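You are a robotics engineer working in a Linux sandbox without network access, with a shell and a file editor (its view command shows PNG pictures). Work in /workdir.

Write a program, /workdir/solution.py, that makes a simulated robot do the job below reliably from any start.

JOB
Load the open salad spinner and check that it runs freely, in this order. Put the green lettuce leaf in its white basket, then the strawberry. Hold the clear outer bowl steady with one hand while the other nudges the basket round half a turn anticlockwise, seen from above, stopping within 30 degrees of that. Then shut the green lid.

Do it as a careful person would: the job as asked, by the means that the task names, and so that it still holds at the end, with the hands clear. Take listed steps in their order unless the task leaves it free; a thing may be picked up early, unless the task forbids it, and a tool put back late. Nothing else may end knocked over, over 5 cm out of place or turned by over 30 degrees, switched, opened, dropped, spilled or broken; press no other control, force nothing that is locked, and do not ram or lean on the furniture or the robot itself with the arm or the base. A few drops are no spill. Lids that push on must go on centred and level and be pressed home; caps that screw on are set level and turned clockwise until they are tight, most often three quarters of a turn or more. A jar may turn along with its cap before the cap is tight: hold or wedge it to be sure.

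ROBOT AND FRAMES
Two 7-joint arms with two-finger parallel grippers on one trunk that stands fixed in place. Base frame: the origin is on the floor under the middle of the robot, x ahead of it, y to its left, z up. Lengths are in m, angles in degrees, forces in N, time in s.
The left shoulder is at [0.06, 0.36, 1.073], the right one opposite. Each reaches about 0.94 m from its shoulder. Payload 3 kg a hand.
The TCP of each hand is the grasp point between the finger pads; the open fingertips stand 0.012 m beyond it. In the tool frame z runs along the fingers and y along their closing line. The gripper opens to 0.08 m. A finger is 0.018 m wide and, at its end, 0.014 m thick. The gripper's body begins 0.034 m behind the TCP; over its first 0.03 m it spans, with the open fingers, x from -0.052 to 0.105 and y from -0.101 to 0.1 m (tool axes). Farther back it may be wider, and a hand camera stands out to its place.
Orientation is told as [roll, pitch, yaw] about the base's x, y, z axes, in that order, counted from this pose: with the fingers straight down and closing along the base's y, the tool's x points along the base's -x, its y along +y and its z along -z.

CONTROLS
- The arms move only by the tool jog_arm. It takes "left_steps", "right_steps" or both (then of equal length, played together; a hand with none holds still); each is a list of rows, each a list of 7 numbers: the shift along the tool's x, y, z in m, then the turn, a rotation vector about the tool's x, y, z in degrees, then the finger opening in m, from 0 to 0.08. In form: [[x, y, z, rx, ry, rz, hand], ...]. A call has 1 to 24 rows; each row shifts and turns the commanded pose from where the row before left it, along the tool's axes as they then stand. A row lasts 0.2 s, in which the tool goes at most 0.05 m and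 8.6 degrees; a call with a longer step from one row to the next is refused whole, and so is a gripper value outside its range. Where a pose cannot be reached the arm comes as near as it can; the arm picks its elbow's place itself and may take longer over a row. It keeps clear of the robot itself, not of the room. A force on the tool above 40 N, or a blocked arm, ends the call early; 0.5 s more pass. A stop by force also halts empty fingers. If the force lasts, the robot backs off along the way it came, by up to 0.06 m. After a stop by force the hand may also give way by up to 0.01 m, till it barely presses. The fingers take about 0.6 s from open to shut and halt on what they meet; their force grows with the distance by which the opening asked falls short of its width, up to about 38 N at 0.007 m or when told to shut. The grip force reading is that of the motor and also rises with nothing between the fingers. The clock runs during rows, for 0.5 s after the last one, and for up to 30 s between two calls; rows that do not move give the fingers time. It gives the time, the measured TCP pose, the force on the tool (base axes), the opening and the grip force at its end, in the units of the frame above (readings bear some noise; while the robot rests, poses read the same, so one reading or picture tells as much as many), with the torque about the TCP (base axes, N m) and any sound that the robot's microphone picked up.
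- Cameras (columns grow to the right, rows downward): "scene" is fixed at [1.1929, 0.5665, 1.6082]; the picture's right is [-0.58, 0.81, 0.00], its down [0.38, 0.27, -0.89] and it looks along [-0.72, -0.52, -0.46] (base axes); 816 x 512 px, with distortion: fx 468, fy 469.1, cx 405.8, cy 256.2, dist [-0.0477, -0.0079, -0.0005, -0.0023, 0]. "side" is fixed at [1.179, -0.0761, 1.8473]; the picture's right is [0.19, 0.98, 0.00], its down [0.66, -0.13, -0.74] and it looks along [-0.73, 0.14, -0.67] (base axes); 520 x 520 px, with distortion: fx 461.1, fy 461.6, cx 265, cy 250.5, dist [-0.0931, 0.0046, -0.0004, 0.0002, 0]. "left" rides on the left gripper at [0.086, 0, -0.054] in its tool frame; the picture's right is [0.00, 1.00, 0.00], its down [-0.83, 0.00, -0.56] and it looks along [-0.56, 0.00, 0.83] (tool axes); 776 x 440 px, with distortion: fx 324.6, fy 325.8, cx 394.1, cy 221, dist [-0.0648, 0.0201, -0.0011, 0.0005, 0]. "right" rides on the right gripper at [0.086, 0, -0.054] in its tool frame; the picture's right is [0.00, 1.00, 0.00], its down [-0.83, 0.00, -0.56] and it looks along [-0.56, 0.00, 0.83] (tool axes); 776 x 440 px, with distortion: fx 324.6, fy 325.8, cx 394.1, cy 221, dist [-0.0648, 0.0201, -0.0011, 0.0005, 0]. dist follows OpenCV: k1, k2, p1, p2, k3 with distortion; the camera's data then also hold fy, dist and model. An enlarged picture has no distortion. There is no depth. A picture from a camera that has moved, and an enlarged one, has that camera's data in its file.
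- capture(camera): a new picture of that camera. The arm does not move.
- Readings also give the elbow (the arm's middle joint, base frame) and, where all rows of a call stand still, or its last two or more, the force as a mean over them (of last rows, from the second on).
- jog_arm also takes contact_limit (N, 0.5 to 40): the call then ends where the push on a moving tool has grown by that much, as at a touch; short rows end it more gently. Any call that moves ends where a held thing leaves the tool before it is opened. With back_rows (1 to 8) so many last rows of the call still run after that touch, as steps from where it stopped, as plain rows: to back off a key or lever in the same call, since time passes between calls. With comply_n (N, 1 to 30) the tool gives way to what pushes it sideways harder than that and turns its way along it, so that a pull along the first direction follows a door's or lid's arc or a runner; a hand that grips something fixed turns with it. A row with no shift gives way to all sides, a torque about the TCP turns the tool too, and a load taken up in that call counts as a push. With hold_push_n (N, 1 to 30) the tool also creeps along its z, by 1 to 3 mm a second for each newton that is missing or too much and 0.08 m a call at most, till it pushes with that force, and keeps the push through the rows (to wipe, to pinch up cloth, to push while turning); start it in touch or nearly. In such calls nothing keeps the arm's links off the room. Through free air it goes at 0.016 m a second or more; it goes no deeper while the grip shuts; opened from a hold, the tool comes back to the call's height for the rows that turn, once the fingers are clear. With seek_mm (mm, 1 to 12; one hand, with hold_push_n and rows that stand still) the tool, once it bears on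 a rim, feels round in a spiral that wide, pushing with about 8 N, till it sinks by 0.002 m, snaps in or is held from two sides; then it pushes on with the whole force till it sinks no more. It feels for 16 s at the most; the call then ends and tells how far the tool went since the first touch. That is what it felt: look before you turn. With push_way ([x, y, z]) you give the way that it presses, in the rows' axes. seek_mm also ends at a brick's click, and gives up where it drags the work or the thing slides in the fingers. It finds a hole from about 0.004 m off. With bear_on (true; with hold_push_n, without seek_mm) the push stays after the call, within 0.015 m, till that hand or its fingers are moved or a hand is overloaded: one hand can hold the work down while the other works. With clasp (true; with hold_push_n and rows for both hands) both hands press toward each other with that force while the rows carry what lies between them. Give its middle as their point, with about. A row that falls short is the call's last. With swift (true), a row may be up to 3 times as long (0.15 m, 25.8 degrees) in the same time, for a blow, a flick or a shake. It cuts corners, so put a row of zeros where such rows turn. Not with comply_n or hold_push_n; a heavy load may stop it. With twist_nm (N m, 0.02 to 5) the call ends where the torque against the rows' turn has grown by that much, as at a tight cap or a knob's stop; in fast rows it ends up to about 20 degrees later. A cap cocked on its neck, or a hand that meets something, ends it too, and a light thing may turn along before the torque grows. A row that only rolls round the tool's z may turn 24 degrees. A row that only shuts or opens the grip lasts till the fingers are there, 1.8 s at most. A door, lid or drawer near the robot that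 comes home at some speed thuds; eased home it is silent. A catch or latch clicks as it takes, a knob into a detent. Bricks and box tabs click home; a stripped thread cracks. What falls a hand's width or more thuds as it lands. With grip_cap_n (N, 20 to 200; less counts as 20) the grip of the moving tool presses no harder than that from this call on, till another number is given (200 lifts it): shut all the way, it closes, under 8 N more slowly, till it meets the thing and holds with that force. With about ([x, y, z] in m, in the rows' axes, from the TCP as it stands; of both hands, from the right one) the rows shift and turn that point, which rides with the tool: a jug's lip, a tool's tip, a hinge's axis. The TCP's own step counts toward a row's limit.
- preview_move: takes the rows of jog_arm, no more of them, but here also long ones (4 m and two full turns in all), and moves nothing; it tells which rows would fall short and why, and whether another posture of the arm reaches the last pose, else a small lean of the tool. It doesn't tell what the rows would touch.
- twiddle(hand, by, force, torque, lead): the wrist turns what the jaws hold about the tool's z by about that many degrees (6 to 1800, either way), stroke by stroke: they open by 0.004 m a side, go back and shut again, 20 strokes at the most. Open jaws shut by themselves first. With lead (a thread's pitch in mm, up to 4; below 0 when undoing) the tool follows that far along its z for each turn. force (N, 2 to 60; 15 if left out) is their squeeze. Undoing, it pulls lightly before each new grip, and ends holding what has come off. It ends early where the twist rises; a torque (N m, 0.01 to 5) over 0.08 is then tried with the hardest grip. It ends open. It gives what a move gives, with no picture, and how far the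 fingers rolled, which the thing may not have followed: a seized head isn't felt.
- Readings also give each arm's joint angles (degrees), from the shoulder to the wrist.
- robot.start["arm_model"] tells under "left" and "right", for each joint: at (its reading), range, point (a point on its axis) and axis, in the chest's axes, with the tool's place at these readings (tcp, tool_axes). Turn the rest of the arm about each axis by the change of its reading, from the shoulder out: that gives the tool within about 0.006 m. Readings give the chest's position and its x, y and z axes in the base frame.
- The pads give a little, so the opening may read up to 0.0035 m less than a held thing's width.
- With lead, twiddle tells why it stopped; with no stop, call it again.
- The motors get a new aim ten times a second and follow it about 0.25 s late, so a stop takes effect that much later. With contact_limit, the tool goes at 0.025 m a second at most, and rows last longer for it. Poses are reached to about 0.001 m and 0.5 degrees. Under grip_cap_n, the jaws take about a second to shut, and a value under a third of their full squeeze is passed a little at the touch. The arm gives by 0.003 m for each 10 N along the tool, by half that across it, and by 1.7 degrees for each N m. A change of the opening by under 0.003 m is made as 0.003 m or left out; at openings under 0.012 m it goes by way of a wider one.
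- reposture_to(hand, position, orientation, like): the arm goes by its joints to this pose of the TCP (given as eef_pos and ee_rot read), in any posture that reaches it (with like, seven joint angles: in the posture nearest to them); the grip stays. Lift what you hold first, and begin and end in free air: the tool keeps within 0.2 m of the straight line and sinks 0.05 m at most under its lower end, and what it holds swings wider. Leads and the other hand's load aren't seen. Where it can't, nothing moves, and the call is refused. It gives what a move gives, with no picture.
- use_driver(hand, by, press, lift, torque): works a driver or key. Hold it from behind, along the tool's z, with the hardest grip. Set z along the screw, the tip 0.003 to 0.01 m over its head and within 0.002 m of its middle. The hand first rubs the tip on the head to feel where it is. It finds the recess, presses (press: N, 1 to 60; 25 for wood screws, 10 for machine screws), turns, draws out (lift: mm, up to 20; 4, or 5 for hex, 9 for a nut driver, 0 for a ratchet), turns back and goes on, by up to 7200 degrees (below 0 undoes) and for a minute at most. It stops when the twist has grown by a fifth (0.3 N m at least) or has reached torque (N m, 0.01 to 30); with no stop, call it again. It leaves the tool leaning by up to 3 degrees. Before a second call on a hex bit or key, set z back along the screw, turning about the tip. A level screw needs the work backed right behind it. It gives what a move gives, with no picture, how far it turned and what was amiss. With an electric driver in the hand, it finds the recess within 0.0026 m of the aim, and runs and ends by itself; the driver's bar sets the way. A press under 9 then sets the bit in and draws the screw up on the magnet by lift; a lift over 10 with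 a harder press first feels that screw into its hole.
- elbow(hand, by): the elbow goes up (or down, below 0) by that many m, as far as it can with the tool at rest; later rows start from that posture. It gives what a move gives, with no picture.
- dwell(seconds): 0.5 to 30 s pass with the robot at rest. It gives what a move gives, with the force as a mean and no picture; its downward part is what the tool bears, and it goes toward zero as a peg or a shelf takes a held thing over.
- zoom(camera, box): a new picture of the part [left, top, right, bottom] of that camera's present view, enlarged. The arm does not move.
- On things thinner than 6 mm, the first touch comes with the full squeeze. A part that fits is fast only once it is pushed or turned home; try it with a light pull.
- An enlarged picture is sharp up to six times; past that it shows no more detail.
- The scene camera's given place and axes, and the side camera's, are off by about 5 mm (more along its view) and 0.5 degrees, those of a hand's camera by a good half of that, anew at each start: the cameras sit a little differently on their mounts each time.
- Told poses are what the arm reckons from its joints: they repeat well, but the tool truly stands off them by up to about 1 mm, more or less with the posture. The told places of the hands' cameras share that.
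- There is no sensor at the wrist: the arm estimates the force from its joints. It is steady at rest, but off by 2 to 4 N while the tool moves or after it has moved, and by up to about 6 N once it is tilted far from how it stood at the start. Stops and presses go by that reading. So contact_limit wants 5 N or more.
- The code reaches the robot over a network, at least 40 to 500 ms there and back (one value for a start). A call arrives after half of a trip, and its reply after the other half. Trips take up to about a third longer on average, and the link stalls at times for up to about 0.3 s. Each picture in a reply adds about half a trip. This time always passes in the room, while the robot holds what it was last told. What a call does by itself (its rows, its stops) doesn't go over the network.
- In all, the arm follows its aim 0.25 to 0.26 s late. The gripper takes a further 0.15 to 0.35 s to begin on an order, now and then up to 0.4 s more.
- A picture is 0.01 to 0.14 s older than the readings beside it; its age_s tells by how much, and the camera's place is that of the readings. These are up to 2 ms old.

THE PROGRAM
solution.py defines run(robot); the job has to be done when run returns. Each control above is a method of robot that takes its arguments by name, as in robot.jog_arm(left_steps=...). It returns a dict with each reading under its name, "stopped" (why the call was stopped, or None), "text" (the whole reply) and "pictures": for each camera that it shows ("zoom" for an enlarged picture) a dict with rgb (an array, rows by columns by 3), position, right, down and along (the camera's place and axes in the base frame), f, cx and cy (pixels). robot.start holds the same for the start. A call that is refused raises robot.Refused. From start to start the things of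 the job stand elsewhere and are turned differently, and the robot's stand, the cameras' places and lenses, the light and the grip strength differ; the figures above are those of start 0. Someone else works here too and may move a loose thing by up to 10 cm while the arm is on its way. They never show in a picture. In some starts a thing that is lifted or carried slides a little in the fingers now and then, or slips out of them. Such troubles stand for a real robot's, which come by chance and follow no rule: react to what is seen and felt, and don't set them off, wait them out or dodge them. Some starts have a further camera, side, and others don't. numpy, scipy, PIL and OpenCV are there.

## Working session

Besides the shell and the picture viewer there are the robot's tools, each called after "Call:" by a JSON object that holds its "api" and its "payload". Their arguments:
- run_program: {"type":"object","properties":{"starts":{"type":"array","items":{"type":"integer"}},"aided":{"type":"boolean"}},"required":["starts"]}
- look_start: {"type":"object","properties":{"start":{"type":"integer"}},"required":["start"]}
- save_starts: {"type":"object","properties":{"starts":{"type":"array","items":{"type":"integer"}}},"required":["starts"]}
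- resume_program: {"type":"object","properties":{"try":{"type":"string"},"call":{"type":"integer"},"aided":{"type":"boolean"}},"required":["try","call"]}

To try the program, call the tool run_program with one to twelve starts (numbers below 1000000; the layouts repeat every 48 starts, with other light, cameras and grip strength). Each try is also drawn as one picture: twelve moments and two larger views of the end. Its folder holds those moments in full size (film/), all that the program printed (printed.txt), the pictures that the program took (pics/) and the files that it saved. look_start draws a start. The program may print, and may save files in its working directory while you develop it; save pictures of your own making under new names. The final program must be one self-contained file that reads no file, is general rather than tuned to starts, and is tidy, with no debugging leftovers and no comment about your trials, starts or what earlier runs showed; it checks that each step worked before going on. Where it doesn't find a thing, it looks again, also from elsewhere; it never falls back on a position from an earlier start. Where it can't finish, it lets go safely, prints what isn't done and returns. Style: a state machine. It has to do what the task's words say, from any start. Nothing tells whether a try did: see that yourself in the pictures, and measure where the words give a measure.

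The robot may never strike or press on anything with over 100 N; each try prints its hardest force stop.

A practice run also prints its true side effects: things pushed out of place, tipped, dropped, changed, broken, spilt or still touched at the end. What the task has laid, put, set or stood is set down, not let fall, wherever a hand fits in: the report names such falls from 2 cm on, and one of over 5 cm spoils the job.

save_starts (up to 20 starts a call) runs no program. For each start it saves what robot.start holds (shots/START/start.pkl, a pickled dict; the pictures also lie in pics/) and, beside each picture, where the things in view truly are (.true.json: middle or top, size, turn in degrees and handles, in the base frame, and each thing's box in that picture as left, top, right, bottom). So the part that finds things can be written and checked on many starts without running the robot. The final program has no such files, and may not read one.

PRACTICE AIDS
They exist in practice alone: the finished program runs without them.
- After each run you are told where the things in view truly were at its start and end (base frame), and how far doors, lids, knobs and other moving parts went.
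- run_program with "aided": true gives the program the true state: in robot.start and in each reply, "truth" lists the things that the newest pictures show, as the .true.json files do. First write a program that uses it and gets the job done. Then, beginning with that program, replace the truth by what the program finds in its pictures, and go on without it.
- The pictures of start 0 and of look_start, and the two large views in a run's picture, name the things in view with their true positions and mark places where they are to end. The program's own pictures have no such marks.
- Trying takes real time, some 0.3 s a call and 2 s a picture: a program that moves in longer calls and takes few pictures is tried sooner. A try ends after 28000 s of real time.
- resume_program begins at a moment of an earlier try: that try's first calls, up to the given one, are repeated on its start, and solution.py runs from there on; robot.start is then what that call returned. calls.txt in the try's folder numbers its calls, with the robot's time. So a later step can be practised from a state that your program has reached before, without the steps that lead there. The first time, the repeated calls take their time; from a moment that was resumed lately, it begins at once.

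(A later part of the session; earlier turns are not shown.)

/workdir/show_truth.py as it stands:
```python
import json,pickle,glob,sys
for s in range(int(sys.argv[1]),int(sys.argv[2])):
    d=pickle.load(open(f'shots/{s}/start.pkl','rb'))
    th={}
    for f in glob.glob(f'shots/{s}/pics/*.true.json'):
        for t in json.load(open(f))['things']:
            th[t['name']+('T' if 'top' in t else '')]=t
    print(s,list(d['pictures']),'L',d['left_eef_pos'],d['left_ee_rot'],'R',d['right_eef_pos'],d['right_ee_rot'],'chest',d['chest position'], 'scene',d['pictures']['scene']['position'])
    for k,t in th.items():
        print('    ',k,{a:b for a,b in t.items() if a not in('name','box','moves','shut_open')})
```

View /workdir/tmp/m_scene_0.png

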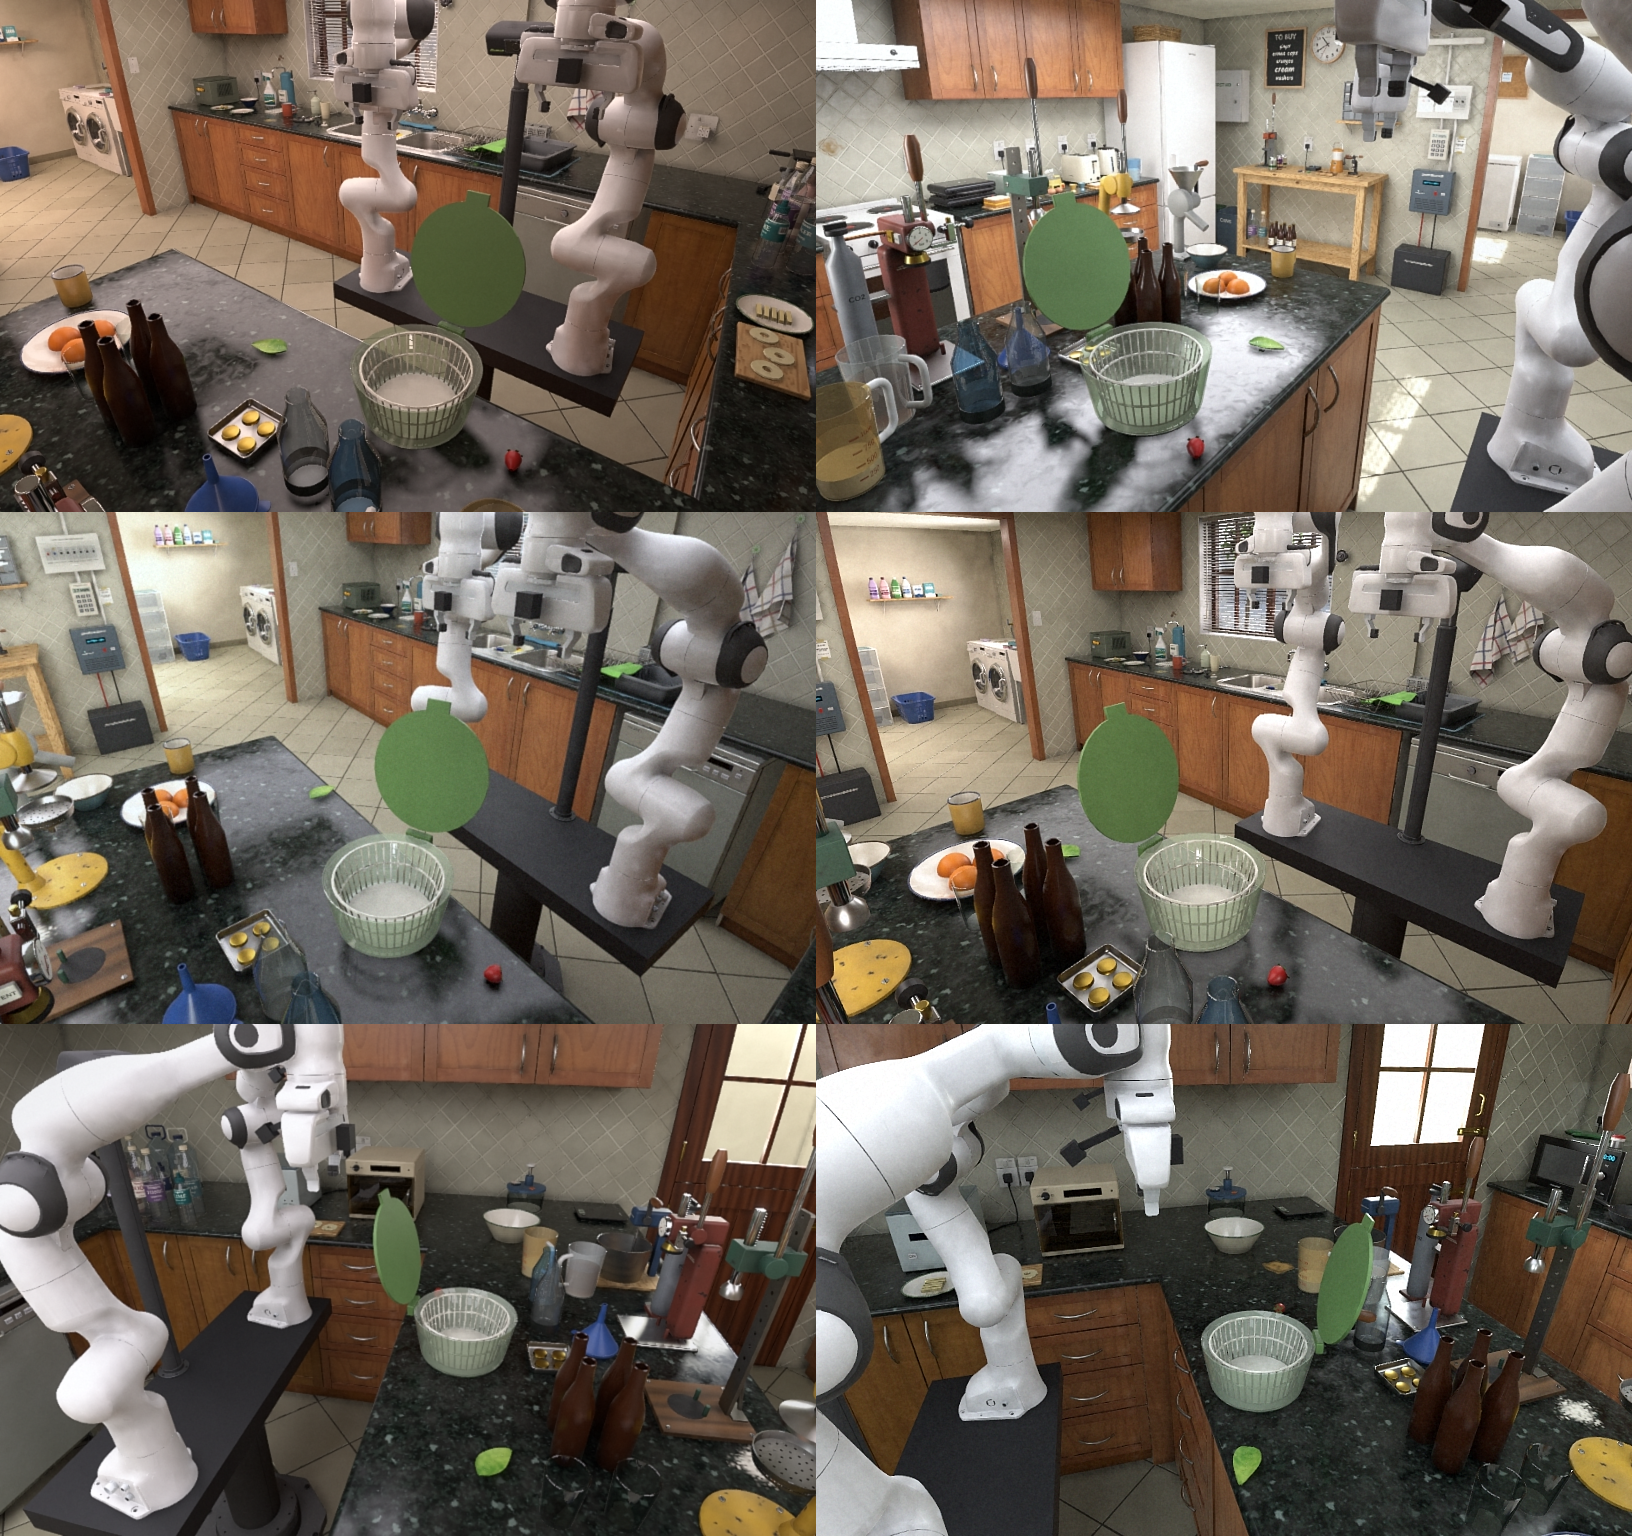

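View /workdir/tmp/m_scene_6.png

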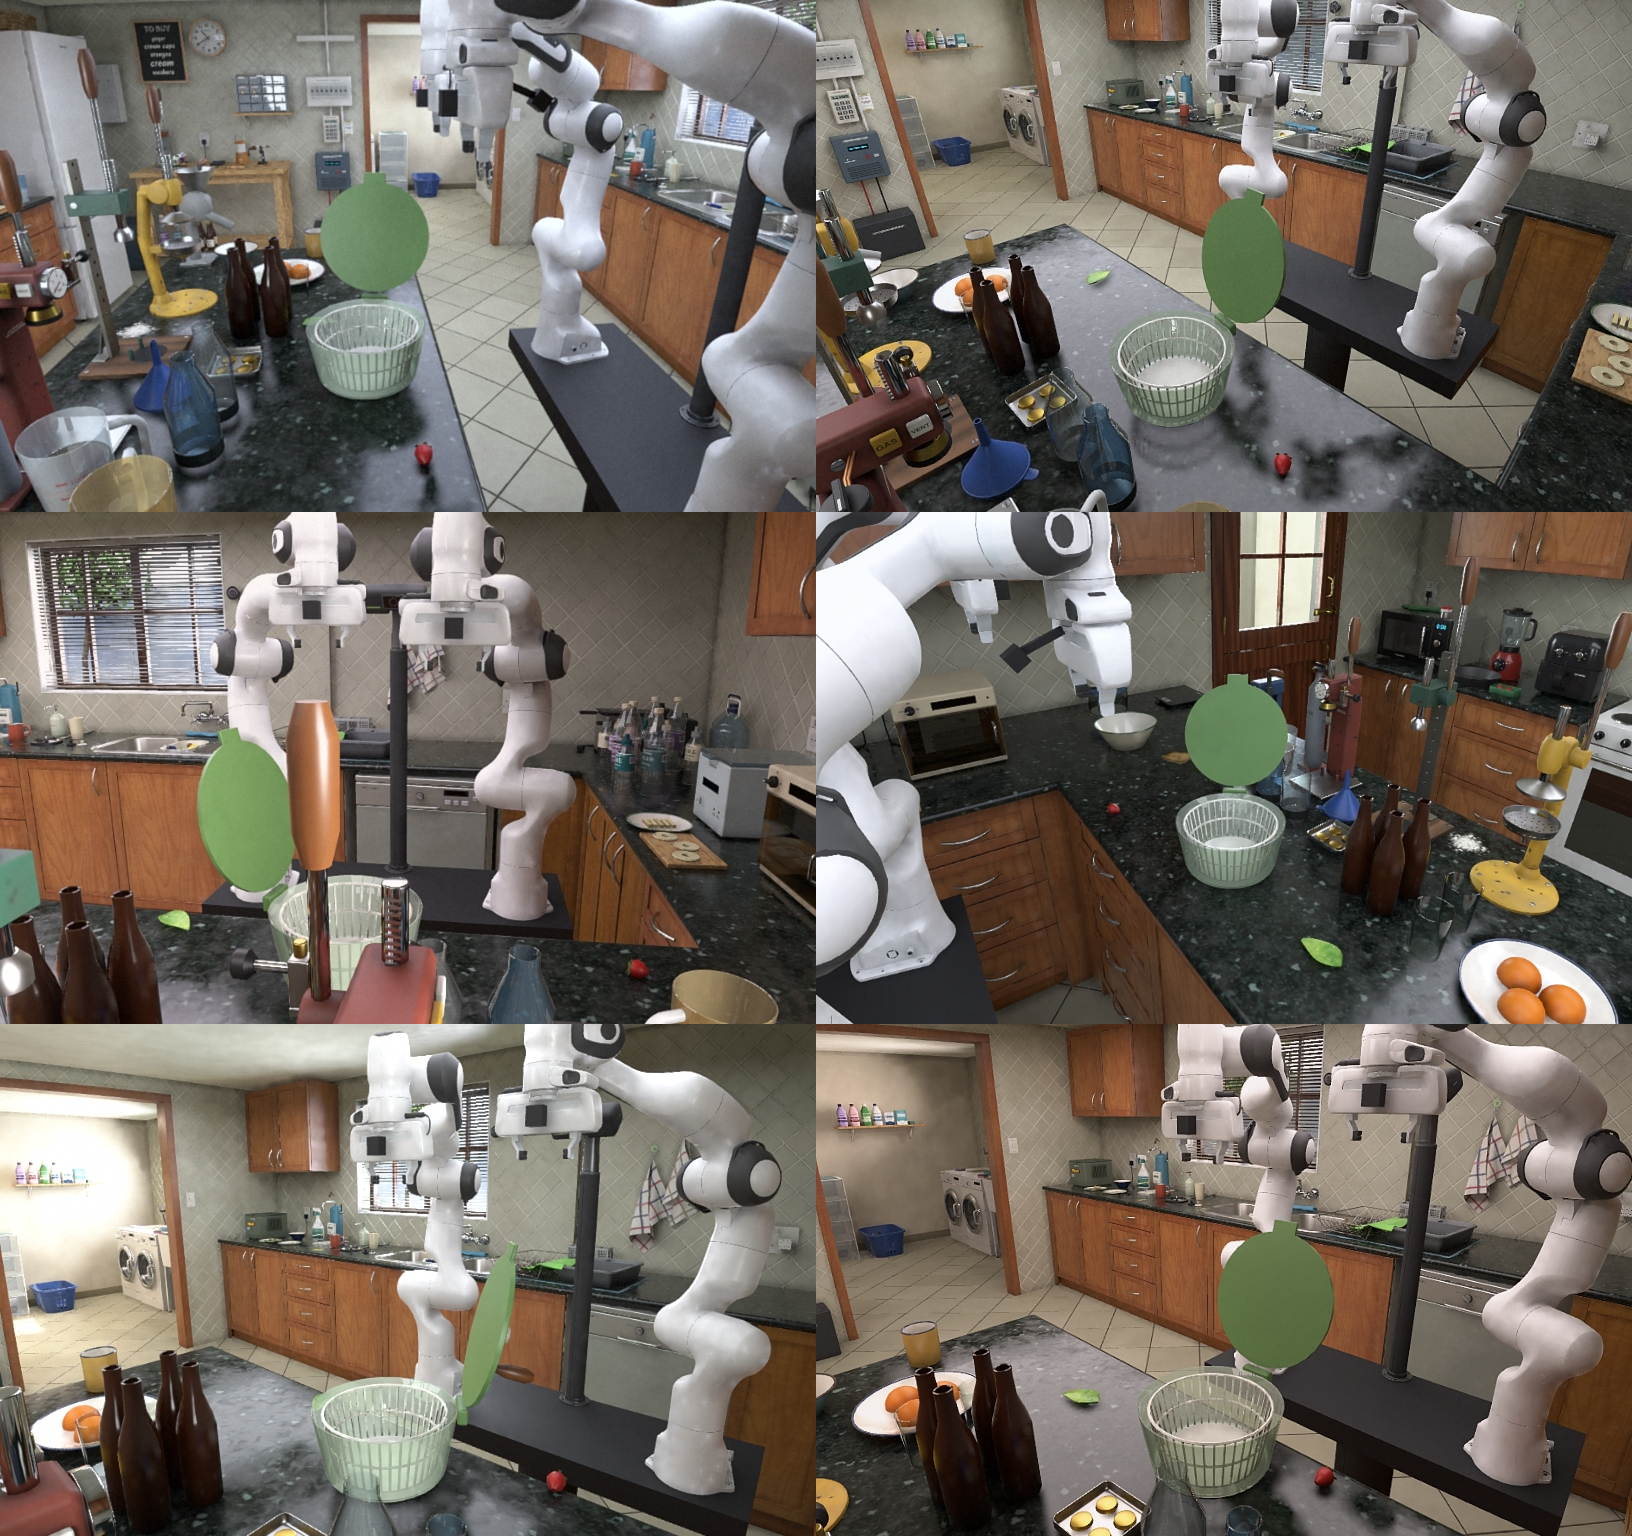

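```bash
cd /workdir; python3 show_truth.py 12 24 | grep -E "^[0-9]|leaf|straw|basketT" | cut -c1-170
```

```text
12 ['scene', 'right', 'left', 'side'] L [0.2897, 0.1697, 1.4732] [0.0, 0.0, 0.0] R [0.3992, -0.0917, 1.4007] [0.0, 0.0, 0.0] chest [-0.0001, 0.0, 1.0728] scene [ 0.9724 -
     lettuce leaf {'centre': [0.776, -0.225, 0.904], 'size': [0.044, 0.09, 0.009], 'yaw': 149.0, 'tilt': 0, 'foot_top_z': [0.9, 0.909]}
     salad spinner basketT {'top': [0.663, 0.057, 0.916], 'size': [0.12, 0.12], 'yaw': 99.0}
     strawberry {'centre': [0.733, 0.329, 0.914], 'size': [0.03, 0.034, 0.029], 'yaw': 82.0, 'tilt': 0, 'foot_top_z': [0.9, 0.929]}
13 ['scene', 'right', 'left', 'side'] L [0.3107, 0.1273, 1.4754] [0.0, 0.0, -0.1] R [0.3001, -0.1506, 1.4889] [-0.1, 0.0, 0.1] chest [-0.0001, -0.0001, 1.0729] scene [1.7
     lettuce leaf {'centre': [0.805, -0.265, 0.904], 'size': [0.044, 0.09, 0.009], 'yaw': 96.0, 'tilt': 0, 'foot_top_z': [0.9, 0.909]}
     salad spinner basketT {'top': [0.781, -0.065, 0.916], 'size': [0.12, 0.12], 'yaw': -177.0}
     strawberry {'centre': [0.683, 0.195, 0.914], 'size': [0.03, 0.034, 0.029], 'yaw': 88.0, 'tilt': 0, 'foot_top_z': [0.9, 0.929]}
14 ['scene', 'right', 'left', 'side'] L [0.2655, 0.2057, 1.4925] [0.0, 0.0, 0.0] R [0.3193, -0.1027, 1.4697] [0.0, -0.1, 0.0] chest [0.0001, -0.0001, 1.0729] scene [1.283
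     lettuce leaf {'centre': [0.552, -0.157, 0.904], 'size': [0.044, 0.09, 0.009], 'yaw': 94.0, 'tilt': 0, 'foot_top_z': [0.9, 0.909]}
     salad spinner basketT {'top': [0.614, 0.11, 0.916], 'size': [0.12, 0.12], 'yaw': 94.0}
     strawberry {'centre': [0.731, 0.312, 0.914], 'size': [0.03, 0.034, 0.029], 'yaw': 108.0, 'tilt': 0, 'foot_top_z': [0.9, 0.929]}
15 ['scene', 'right', 'left', 'side'] L [0.38, 0.1544, 1.4275] [0.1, -0.1, -0.1] R [0.3109, -0.1267, 1.461] [0.0, -0.1, 0.1] chest [-0.0001, -0.0002, 1.0732] scene [ 1.22
     lettuce leaf {'centre': [0.624, -0.222, 0.904], 'size': [0.044, 0.09, 0.009], 'yaw': 60.0, 'tilt': 0, 'foot_top_z': [0.9, 0.909]}
     salad spinner basketT {'top': [0.627, 0.016, 0.916], 'size': [0.12, 0.12], 'yaw': 3.0}
     strawberry {'centre': [0.604, 0.363, 0.914], 'size': [0.03, 0.034, 0.029], 'yaw': 158.0, 'tilt': 0, 'foot_top_z': [0.9, 0.929]}
16 ['scene', 'right', 'left', 'side'] L [0.4966, 0.269, 1.4005] [-0.1, 0.1, -0.2] R [0.4544, -0.169, 1.4002] [-0.1, 0.1, 0.1] chest [-0.0001, -0.0, 1.0732] scene [ 0.3275
     lettuce leaf {'centre': [0.56, -0.193, 0.904], 'size': [0.044, 0.09, 0.009], 'yaw': 109.0, 'tilt': 0, 'foot_top_z': [0.9, 0.909]}
     salad spinner basketT {'top': [0.625, 0.033, 0.916], 'size': [0.12, 0.12], 'yaw': -71.0}
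     strawberry {'centre': [0.754, 0.445, 0.914], 'size': [0.03, 0.034, 0.029], 'yaw': -116.0, 'tilt': 0, 'foot_top_z': [0.9, 0.929]}
17 ['scene', 'right', 'left', 'side'] L [0.3857, 0.1414, 1.4289] [0.0, 0.0, 0.0] R [0.3244, -0.0875, 1.4392] [0.0, 0.0, 0.0] chest [-0.0001, 0.0001, 1.0729] scene [ 1.126
     lettuce leaf {'centre': [0.565, -0.283, 0.904], 'size': [0.044, 0.09, 0.009], 'yaw': 68.0, 'tilt': 0, 'foot_top_z': [0.9, 0.909]}
     salad spinner basketT {'top': [0.725, 0.033, 0.916], 'size': [0.12, 0.12], 'yaw': -18.0}
     strawberry {'centre': [0.938, 0.303, 0.914], 'size': [0.03, 0.034, 0.029], 'yaw': 102.0, 'tilt': 0, 'foot_top_z': [0.9, 0.929]}
18 ['scene', 'right', 'left', 'side'] L [0.183, 0.282, 1.512] [0.0, 0.1, 0.1] R [0.3302, 0.0588, 1.4213] [0.1, 0.0, 0.0] chest [-0.0001, 0.0, 1.0731] scene [1.2318 0.6703
     lettuce leaf {'centre': [0.71, 0.287, 0.904], 'size': [0.044, 0.09, 0.009], 'yaw': -121.0, 'tilt': 0, 'foot_top_z': [0.9, 0.909]}
     salad spinner basketT {'top': [0.452, 0.463, 0.916], 'size': [0.12, 0.12], 'yaw': 19.0}
     strawberry {'centre': [0.325, 0.733, 0.914], 'size': [0.03, 0.034, 0.029], 'yaw': -48.0, 'tilt': 0, 'foot_top_z': [0.9, 0.929]}
19 ['scene', 'right', 'left', 'side'] L [0.3218, 0.0964, 1.4532] [0.0, 0.0, 0.1] R [0.3548, -0.2067, 1.4542] [0.0, 0.0, 0.0] chest [0.0001, 0.0, 1.0729] scene [ 1.1837 -0
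     lettuce leaf {'centre': [0.727, -0.334, 0.904], 'size': [0.044, 0.09, 0.009], 'yaw': -152.0, 'tilt': 0, 'foot_top_z': [0.9, 0.909]}
     salad spinner basketT {'top': [0.703, -0.113, 0.916], 'size': [0.12, 0.12], 'yaw': 81.0}
     strawberry {'centre': [0.887, 0.343, 0.914], 'size': [0.03, 0.034, 0.029], 'yaw': -41.0, 'tilt': 0, 'foot_top_z': [0.9, 0.929]}
20 ['scene', 'right', 'left', 'side'] L [0.3203, 0.1003, 1.4689] [0.0, 0.0, -0.1] R [0.4471, -0.1893, 1.4] [0.0, 0.1, 0.0] chest [0.0, -0.0001, 1.0729] scene [ 1.4297 -0.
     lettuce leaf {'centre': [0.758, -0.453, 0.904], 'size': [0.044, 0.09, 0.009], 'yaw': 159.0, 'tilt': 0, 'foot_top_z': [0.9, 0.909]}
     salad spinner basketT {'top': [0.704, -0.051, 0.916], 'size': [0.12, 0.12], 'yaw': 8.0}
     strawberry {'centre': [0.669, 0.469, 0.914], 'size': [0.03, 0.034, 0.029], 'yaw': 149.0, 'tilt': 0, 'foot_top_z': [0.9, 0.929]}
21 ['scene', 'right', 'left', 'side'] L [0.2794, 0.187, 1.484] [0.0, 0.0, 0.0] R [0.3294, -0.0662, 1.4368] [0.2, -0.1, 0.1] chest [0.0, -0.0, 1.073] scene [ 1.092  -0.676
     lettuce leaf {'centre': [0.733, -0.27, 0.904], 'size': [0.044, 0.09, 0.009], 'yaw': -46.0, 'tilt': 0, 'foot_top_z': [0.9, 0.909]}
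     salad spinner basketT {'top': [0.655, 0.193, 0.916], 'size': [0.12, 0.12], 'yaw': 9.0}
     strawberry {'centre': [0.741, 0.407, 0.914], 'size': [0.03, 0.034, 0.029], 'yaw': 150.0, 'tilt': 0, 'foot_top_z': [0.9, 0.929]}
22 ['scene', 'right', 'left', 'side'] L [0.3943, 0.2834, 1.4314] [0.0, 0.0, 0.1] R [0.3245, -0.0875, 1.4628] [0.0, 0.0, 0.0] chest [0.0001, -0.0002, 1.073] scene [ 1.161 
     lettuce leaf {'centre': [0.595, -0.269, 0.904], 'size': [0.044, 0.09, 0.009], 'yaw': -91.0, 'tilt': 0, 'foot_top_z': [0.9, 0.909]}
     salad spinner basketT {'top': [0.715, 0.134, 0.916], 'size': [0.12, 0.12], 'yaw': -33.0}
     strawberry {'centre': [0.676, 0.399, 0.914], 'size': [0.03, 0.034, 0.029], 'yaw': 176.0, 'tilt': 0, 'foot_top_z': [0.9, 0.929]}
23 ['scene', 'right', 'left', 'side'] L [0.307, 0.1356, 1.4615] [0.0, 0.0, 0.0] R [0.3906, -0.1258, 1.4008] [0.0, 0.0, 0.0] chest [0.0001, 0.0001, 1.0731] scene [ 0.829  
     lettuce leaf {'centre': [0.566, -0.242, 0.904], 'size': [0.044, 0.09, 0.009], 'yaw': -113.0, 'tilt': 0, 'foot_top_z': [0.9, 0.909]}
     salad spinner basketT {'top': [0.598, 0.02, 0.916], 'size': [0.12, 0.12], 'yaw': -90.0}
     strawberry {'centre': [0.707, 0.45, 0.914], 'size': [0.03, 0.034, 0.029], 'yaw': 84.0, 'tilt': 0, 'foot_top_z': [0.9, 0.929]}
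```

```bash
cd /workdir; python3 -c "
import cv2,numpy as np
def g(s,c): return cv2.imread(f'shots/{s}/pics/000_{c}.png')
rows=[]
for s in [18,17,3]:
    rows.append(np.hstack([g(s,'right'),g(s,'left')]))
cv2.imwrite('tmp/a.png',np.vstack(rows))
ims=[cv2.resize(g(s,'side'),(400,400)) for s in range(12,24)]
cv2.imwrite('tmp/b.png',np.vstack([np.hstack(ims[i:i+4]) for i in range(0,12,4)]))
"
```

```text
(no output)
```

View /workdir/tmp/a.png

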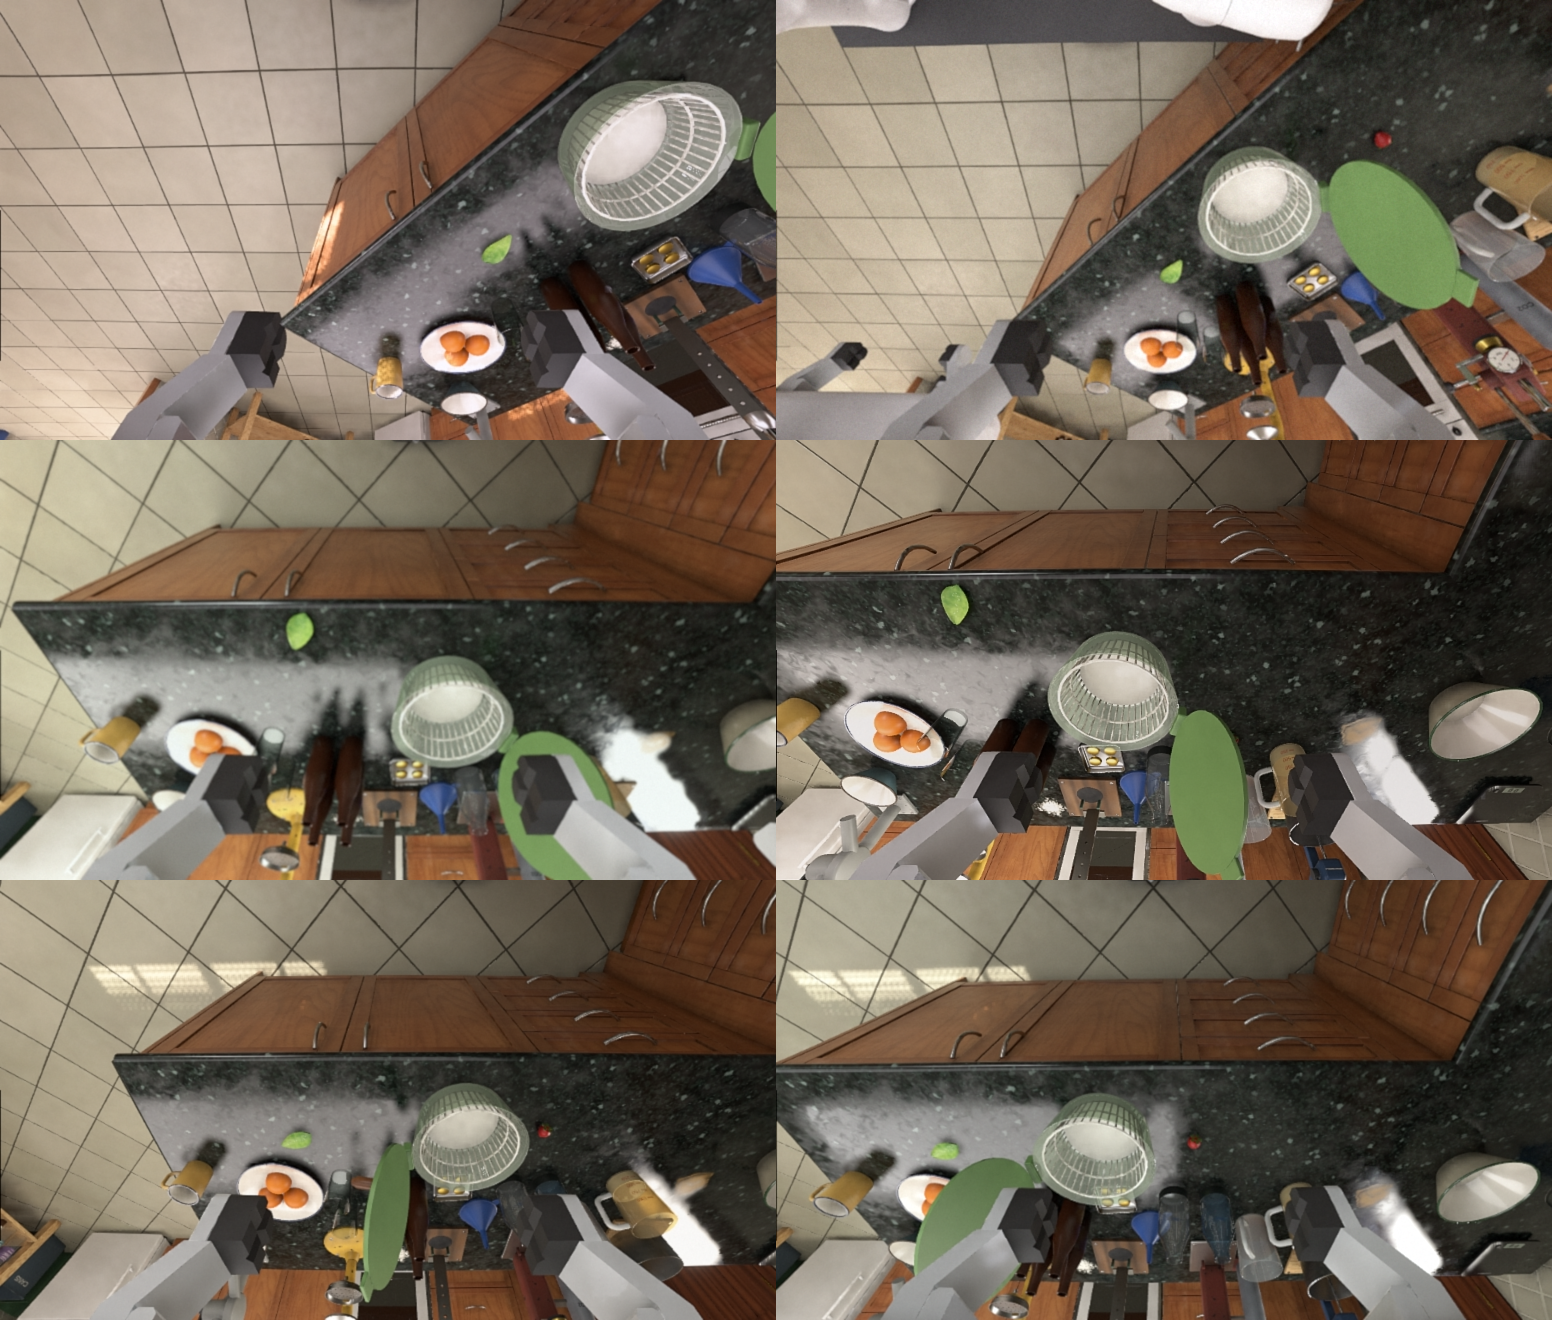

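View /workdir/tmp/b.png

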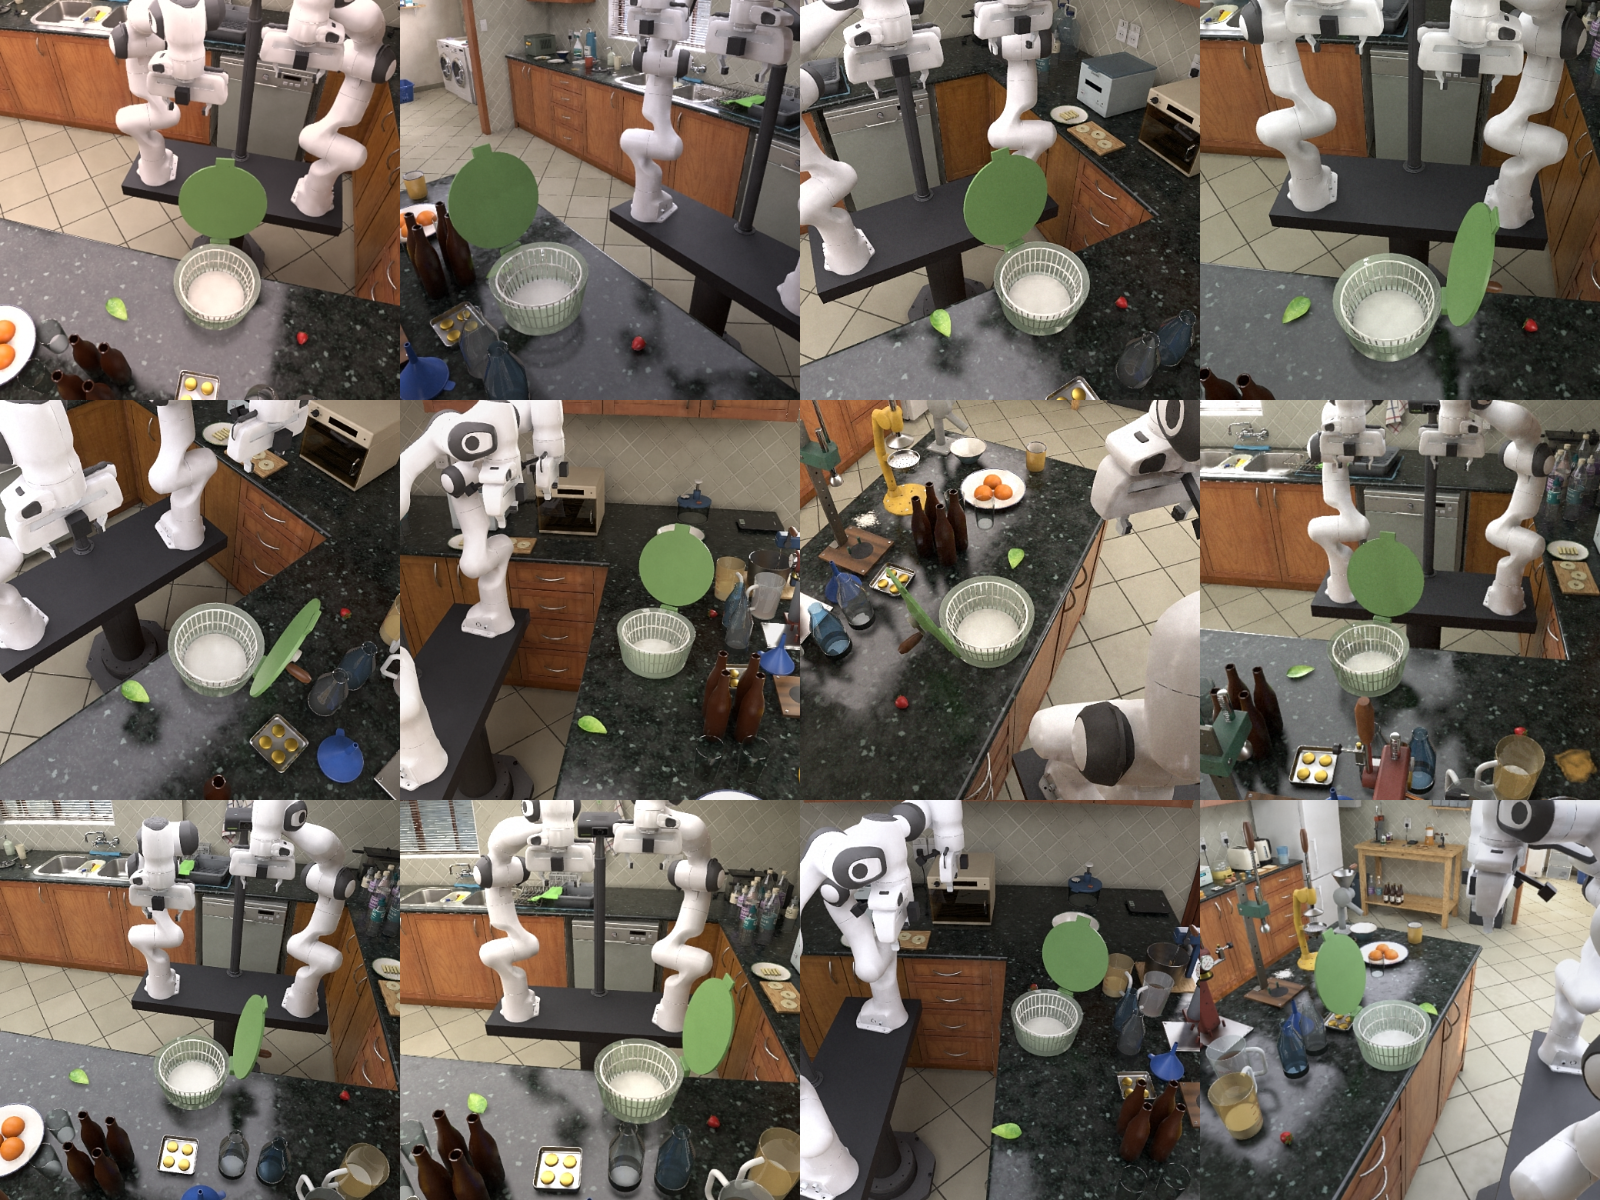

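```bash
cd /workdir; cat > solution.py <<'E'
import numpy as np, pickle
from scipy.spatial.transform import Rotation as Rot
R0=np.diag([-1.,1,-1])
def ori(rpy): return Rot.from_euler('xyz',rpy,degrees=True).as_matrix()@R0
def run(robot):
    st=[robot.start]
    def go(h,p,R,g=0.08):
        s=st[-1]; p0=np.array(s[h+'_eef_pos']); Ra=ori(s[h+'_ee_rot'])
        rv=Rot.from_matrix(Ra.T@R).as_rotvec(); p=np.array(p)
        n=int(max(np.linalg.norm(p-p0)/0.04,np.degrees(np.linalg.norm(rv))/8))+1
        rows=[]
        for i in range(n):
            Ri=Ra@Rot.from_rotvec(rv*i/n).as_matrix()
            rows.append([*(Ri.T@(p-p0)/n),*np.degrees(rv/n),g])
        for i in range(0,n,24):
            r=robot.jog_arm(**{h+'_steps':[[float(x) for x in w] for w in rows[i:i+24]]}); st.append(r)
        print(h,p,r[h+'_eef_pos'],r[h+'_ee_rot'],r['stopped'],list(r['pictures']))
        return r
    shots=[]
    def cap(c):
        r=robot.capture(camera=c); shots.append((c,r)); return r
    def zoom(c,b):
        r=robot.zoom(camera=c,box=b); shots.append(('zoom',r)); return r
    zoom('scene',[250,310,410,445]); zoom('scene',[190,180,360,350])
    r=go('right',[0.35,-0.35,1.42],ori([0,0,0]))
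    print(r['text']); print([k for k in r])
    go('left',[0.6,0.12,1.35],ori([0,0,0])); cap('left')
    go('left',[0.70,0.12,1.20],ori([0,20,0])); cap('left')
    zoom('left',[200,0,600,440])
    go('left',[0.60,0.12,1.10],ori([0,0,0])); cap('left')
    go('left',[0.55,0.12,1.10],ori([0,-20,0])); cap('left')
    go('left',[0.45,0.12,1.06],ori([0,-45,0])); cap('left')
    zoom('left',[250,100,550,400])
    go('left',[0.50,0.35,1.25],ori([0,0,0]))
    go('left',[0.68,0.38,1.15],ori([0,0,-80])); cap('left')
    cap('scene'); cap('side')
    pickle.dump(shots,open('explore1.pkl','wb'))
E
```

```text
(no output)
```

Call:
{"api": "run_program", "payload": {"starts": [1], "aided": true}}

```text
start 1: the program ran to its end; ended at 28 s after 20 calls; force stops 0; side effects: none; picture: runs/003_start1/film.png
truly, at the start (base frame, m): lettuce leaf middle [0.637, -0.223, 0.904], turned -78.0 degrees; salad spinner basket top [0.706, 0.12, 0.916], turned -90.0 degrees; strawberry middle [0.541, 0.183, 0.914], turned -139.0 degrees; salad spinner middle [0.714, 0.12, 0.964], turned -90.0 degrees; salad spinner basket middle [0.706, 0.12, 0.947], turned to 0.0 degrees (shut 0.0, open 360.0); salad spinner lid middle [0.879, 0.12, 1.158], turned to 105.0 degrees (shut 0.0, open 105.0)
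truly, at the end (base frame, m): lettuce leaf middle [0.637, -0.223, 0.904], turned -78.0 degrees; salad spinner basket top [0.706, 0.12, 0.916], turned -90.0 degrees; strawberry middle [0.541, 0.183, 0.914], turned -139.0 degrees; salad spinner middle [0.714, 0.12, 0.964], turned -90.0 degrees; salad spinner basket middle [0.706, 0.12, 0.947], turned to 0.0 degrees (shut 0.0, open 360.0); salad spinner lid middle [0.879, 0.12, 1.158], turned to 105.0 degrees (shut 0.0, open 105.0); soda carafe middle [0.946, 0.33, 0.995], turned -90.0 degrees; salad spinner crank middle [0.915, 0.12, 1.103], turned to 0.0 degrees (shut 0.0, open 360.0); soda carafe middle [0.946, 0.22, 0.995], turned -90.0 degrees; cream jug middle [0.955, 0.536, 0.975], turned -70.0 degrees; cutlery top drawer middle [0.719, 0.44, 0.767], slid to 0.0 (shut 0.0, open 0.38); ginger beer jug middle [1.054, 0.437, 0.975], turned -150.0 degrees
truly, parts that move: salad spinner basket turns from 0 (shut) to 360 (open) degrees: 0 at the start, 0 to 0 on the way, 0 at the end; salad spinner lid turns from 0 (shut) to 105 (open) degrees: 105 at the start, 105 to 105 on the way, 105 at the end; salad spinner crank turns from 0 (shut) to 360 (open) degrees: 0 at the start, 0 to 0 on the way, 0 at the end; cutlery top drawer slides from 0 (shut) to 380 (open) mm: 0 at the start, 0 to 0 on the way, 0 at the end
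right [ 0.35 -0.35  1.42] [0.35, -0.3497, 1.4195] [0.2, 0.0, 0.1] None []
time_s: 3.5
left_eef_pos: [0.2801, 0.1868, 1.4943]
left_ee_rot: [0.0, 0.1, 0.0]
left_wrist_force: [0.3, 0.9, 0.1]
left_torque: [-0.18, 0.03, 0.01]
left_finger_gap: 0.08
left_grasp_force: 0.0
left_joint angles: [24.8, -24.3, 6.9, 74.8, 3.7, 129.4, 33.5]
left_elbow: [0.005, 0.374, 1.3951]
right_eef_pos: [0.35, -0.3497, 1.4195]
right_ee_rot: [0.2, 0.0, 0.1]
right_wrist_force: [0.6, 0.9, 0.0]
right_torque: [0.04, 0.11, 0.05]
right_finger_gap: 0.08
right_grasp_force: 0.1
right_joint angles: [15.6, -33.9, -7.0, 97.1, -4.1, 116.6, 7.9]
right_elbow: [-0.0421, -0.3991, 1.3809]
right joints allow a turn about the tool's z of: [220.0, -320.0]
chest position: [0.0001, 0.0002, 1.0731]
chest axes: [[1.0, 0.0, -0.0001], [0.0, 1.0, -0.0003], [0.0001, 0.0003, 1.0]]
['stopped', 'text', 'time_s', 'left_eef_pos', 'left_ee_rot', 'left_wrist_force', 'left_torque', 'left_finger_gap', 'left_grasp_force', 'left_joint angles', 'left_elbow', 'right_eef_pos', 'right_ee_rot', 'right_wrist_force', 'right_torque', 'right_finger_gap', 'right_grasp_force', 'right_joint angles', 'right_elbow', "right joints allow a turn about the tool's z of", 'chest position', 'chest axes', 'truth', 'pictures']
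left [0.6  0.12 1.35] [0.5994, 0.1211, 1.3502] [0.1, 0.1, 0.0] None []
left [0.7  0.12 1.2 ] [0.6522, 0.1206, 1.2682] [0.0, 10.8, -0.1] None []
left [0.6  0.12 1.1 ] [0.6012, 0.1197, 1.1002] [-0.2, 0.0, 0.0] None []
left [0.55 0.12 1.1 ] [0.5494, 0.1198, 1.0994] [0.1, -20.3, 0.0] None []
left [0.45 0.12 1.06] [0.4507, 0.1206, 1.0609] [0.1, -45.0, 0.0] None []
left [0.5  0.35 1.25] [0.4983, 0.3492, 1.2511] [0.0, 0.0, 0.0] None []
left [0.68 0.38 1.15] [0.6817, 0.3806, 1.1487] [-0.2, -0.1, -80.2] None []
```

```bash
cd /workdir; ls . runs/003_start1 runs/003_start1/pics runs/003_start1/film; cat runs/003_start1/calls.txt | cut -c1-200; python3 -c "
import pickle,cv2,numpy as np,glob
f=glob.glob('**/explore1.pkl',recursive=True); print(f)
S=pickle.load(open(f[0],'rb'))
for i,(c,r) in enumerate(S):
    p=r['pictures'][c]; print(i,c,p['rgb'].shape,p['f'],p['cx'],p['cy'], list(r['pictures']), [k for k in r if 'pos' in k])
    cv2.imwrite(f'tmp/e{i}.png',p['rgb'][:,:,::-1])
"
```

```text
.:
pics
runs
shots
show_truth.py
solution.py
start0
tmp

runs/003_start1:
calls.txt
explore1.pkl
film
film.png
pics
printed.txt
solution.py

runs/003_start1/film:
00_0s.png
01_7s.png
02_7s.png
03_14s.png
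04_14s.png
05_19s.png
06_19s.png
07_26s.png
08_26s.png
09_27s.png
10_27s.png
11_28s.png

runs/003_start1/pics:
000_left.json
000_left.png
000_right.json
000_right.png
000_scene.json
000_scene.png
000_side.json
000_side.png
001_zoom.json
001_zoom.png
002_zoom.json
002_zoom.png
006_left.json
006_left.png
008_left.json
008_left.png
009_zoom.json
009_zoom.png
012_left.json
012_left.png
014_left.json
014_left.png
016_left.json
016_left.png
018_zoom.json
018_zoom.png
022_left.json
022_left.png
023_scene.json
023_scene.png
024_side.json
024_side.png
1 0.3 s zoom
2 1.1 s zoom
3 3.5 s jog_arm
4 7.0 s jog_arm
5 7.5 s capture
6 9.4 s jog_arm
7 9.8 s capture
8 10.6 s zoom
9 13.9 s jog_arm
10 14.4 s capture
11 16.2 s jog_arm
12 16.7 s capture
13 18.7 s jog_arm
14 19.2 s capture
15 19.9 s zoom
16 22.7 s jog_arm
17 25.9 s jog_arm
18 26.4 s capture
19 27.1 s capture
20 27.7 s capture
['runs/003_start1/explore1.pkl']
0 zoom (510, 816, 3) 1848.8 692.9 -200.5 ['zoom'] []
1 zoom (510, 816, 3) 1477.3 800.3 228.3 ['zoom'] []
2 left (440, 776, 3) 324.6 394.1 221.0 ['left'] []
3 left (440, 776, 3) 324.6 394.1 221.0 ['left'] []
4 zoom (443, 776, 3) 313.8 382.0 221.5 ['zoom'] []
5 left (440, 776, 3) 324.6 394.1 221.0 ['left'] []
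6 left (440, 776, 3) 324.6 394.1 221.0 ['left'] []
7 left (440, 776, 3) 324.6 394.1 221.0 ['left'] []
8 zoom (443, 776, 3) 467.5 379.2 177.0 ['zoom'] []
9 left (440, 776, 3) 324.6 394.1 221.0 ['left'] []
10 scene (512, 816, 3) 495.9 405.8 256.2 ['scene'] []
11 side (520, 520, 3) 399.0 265.0 250.5 ['side'] []
```

```bash
cd /workdir; python3 -c "
import cv2,numpy as np
g=lambda i: cv2.resize(cv2.imread(f'tmp/e{i}.png'),(776,440))
cv2.imwrite('tmp/a.png',np.vstack([np.hstack([g(0),g(1)]),np.hstack([g(5),g(6)]),np.hstack([g(7),g(9)])]))
"
```

```text
(no output)
```

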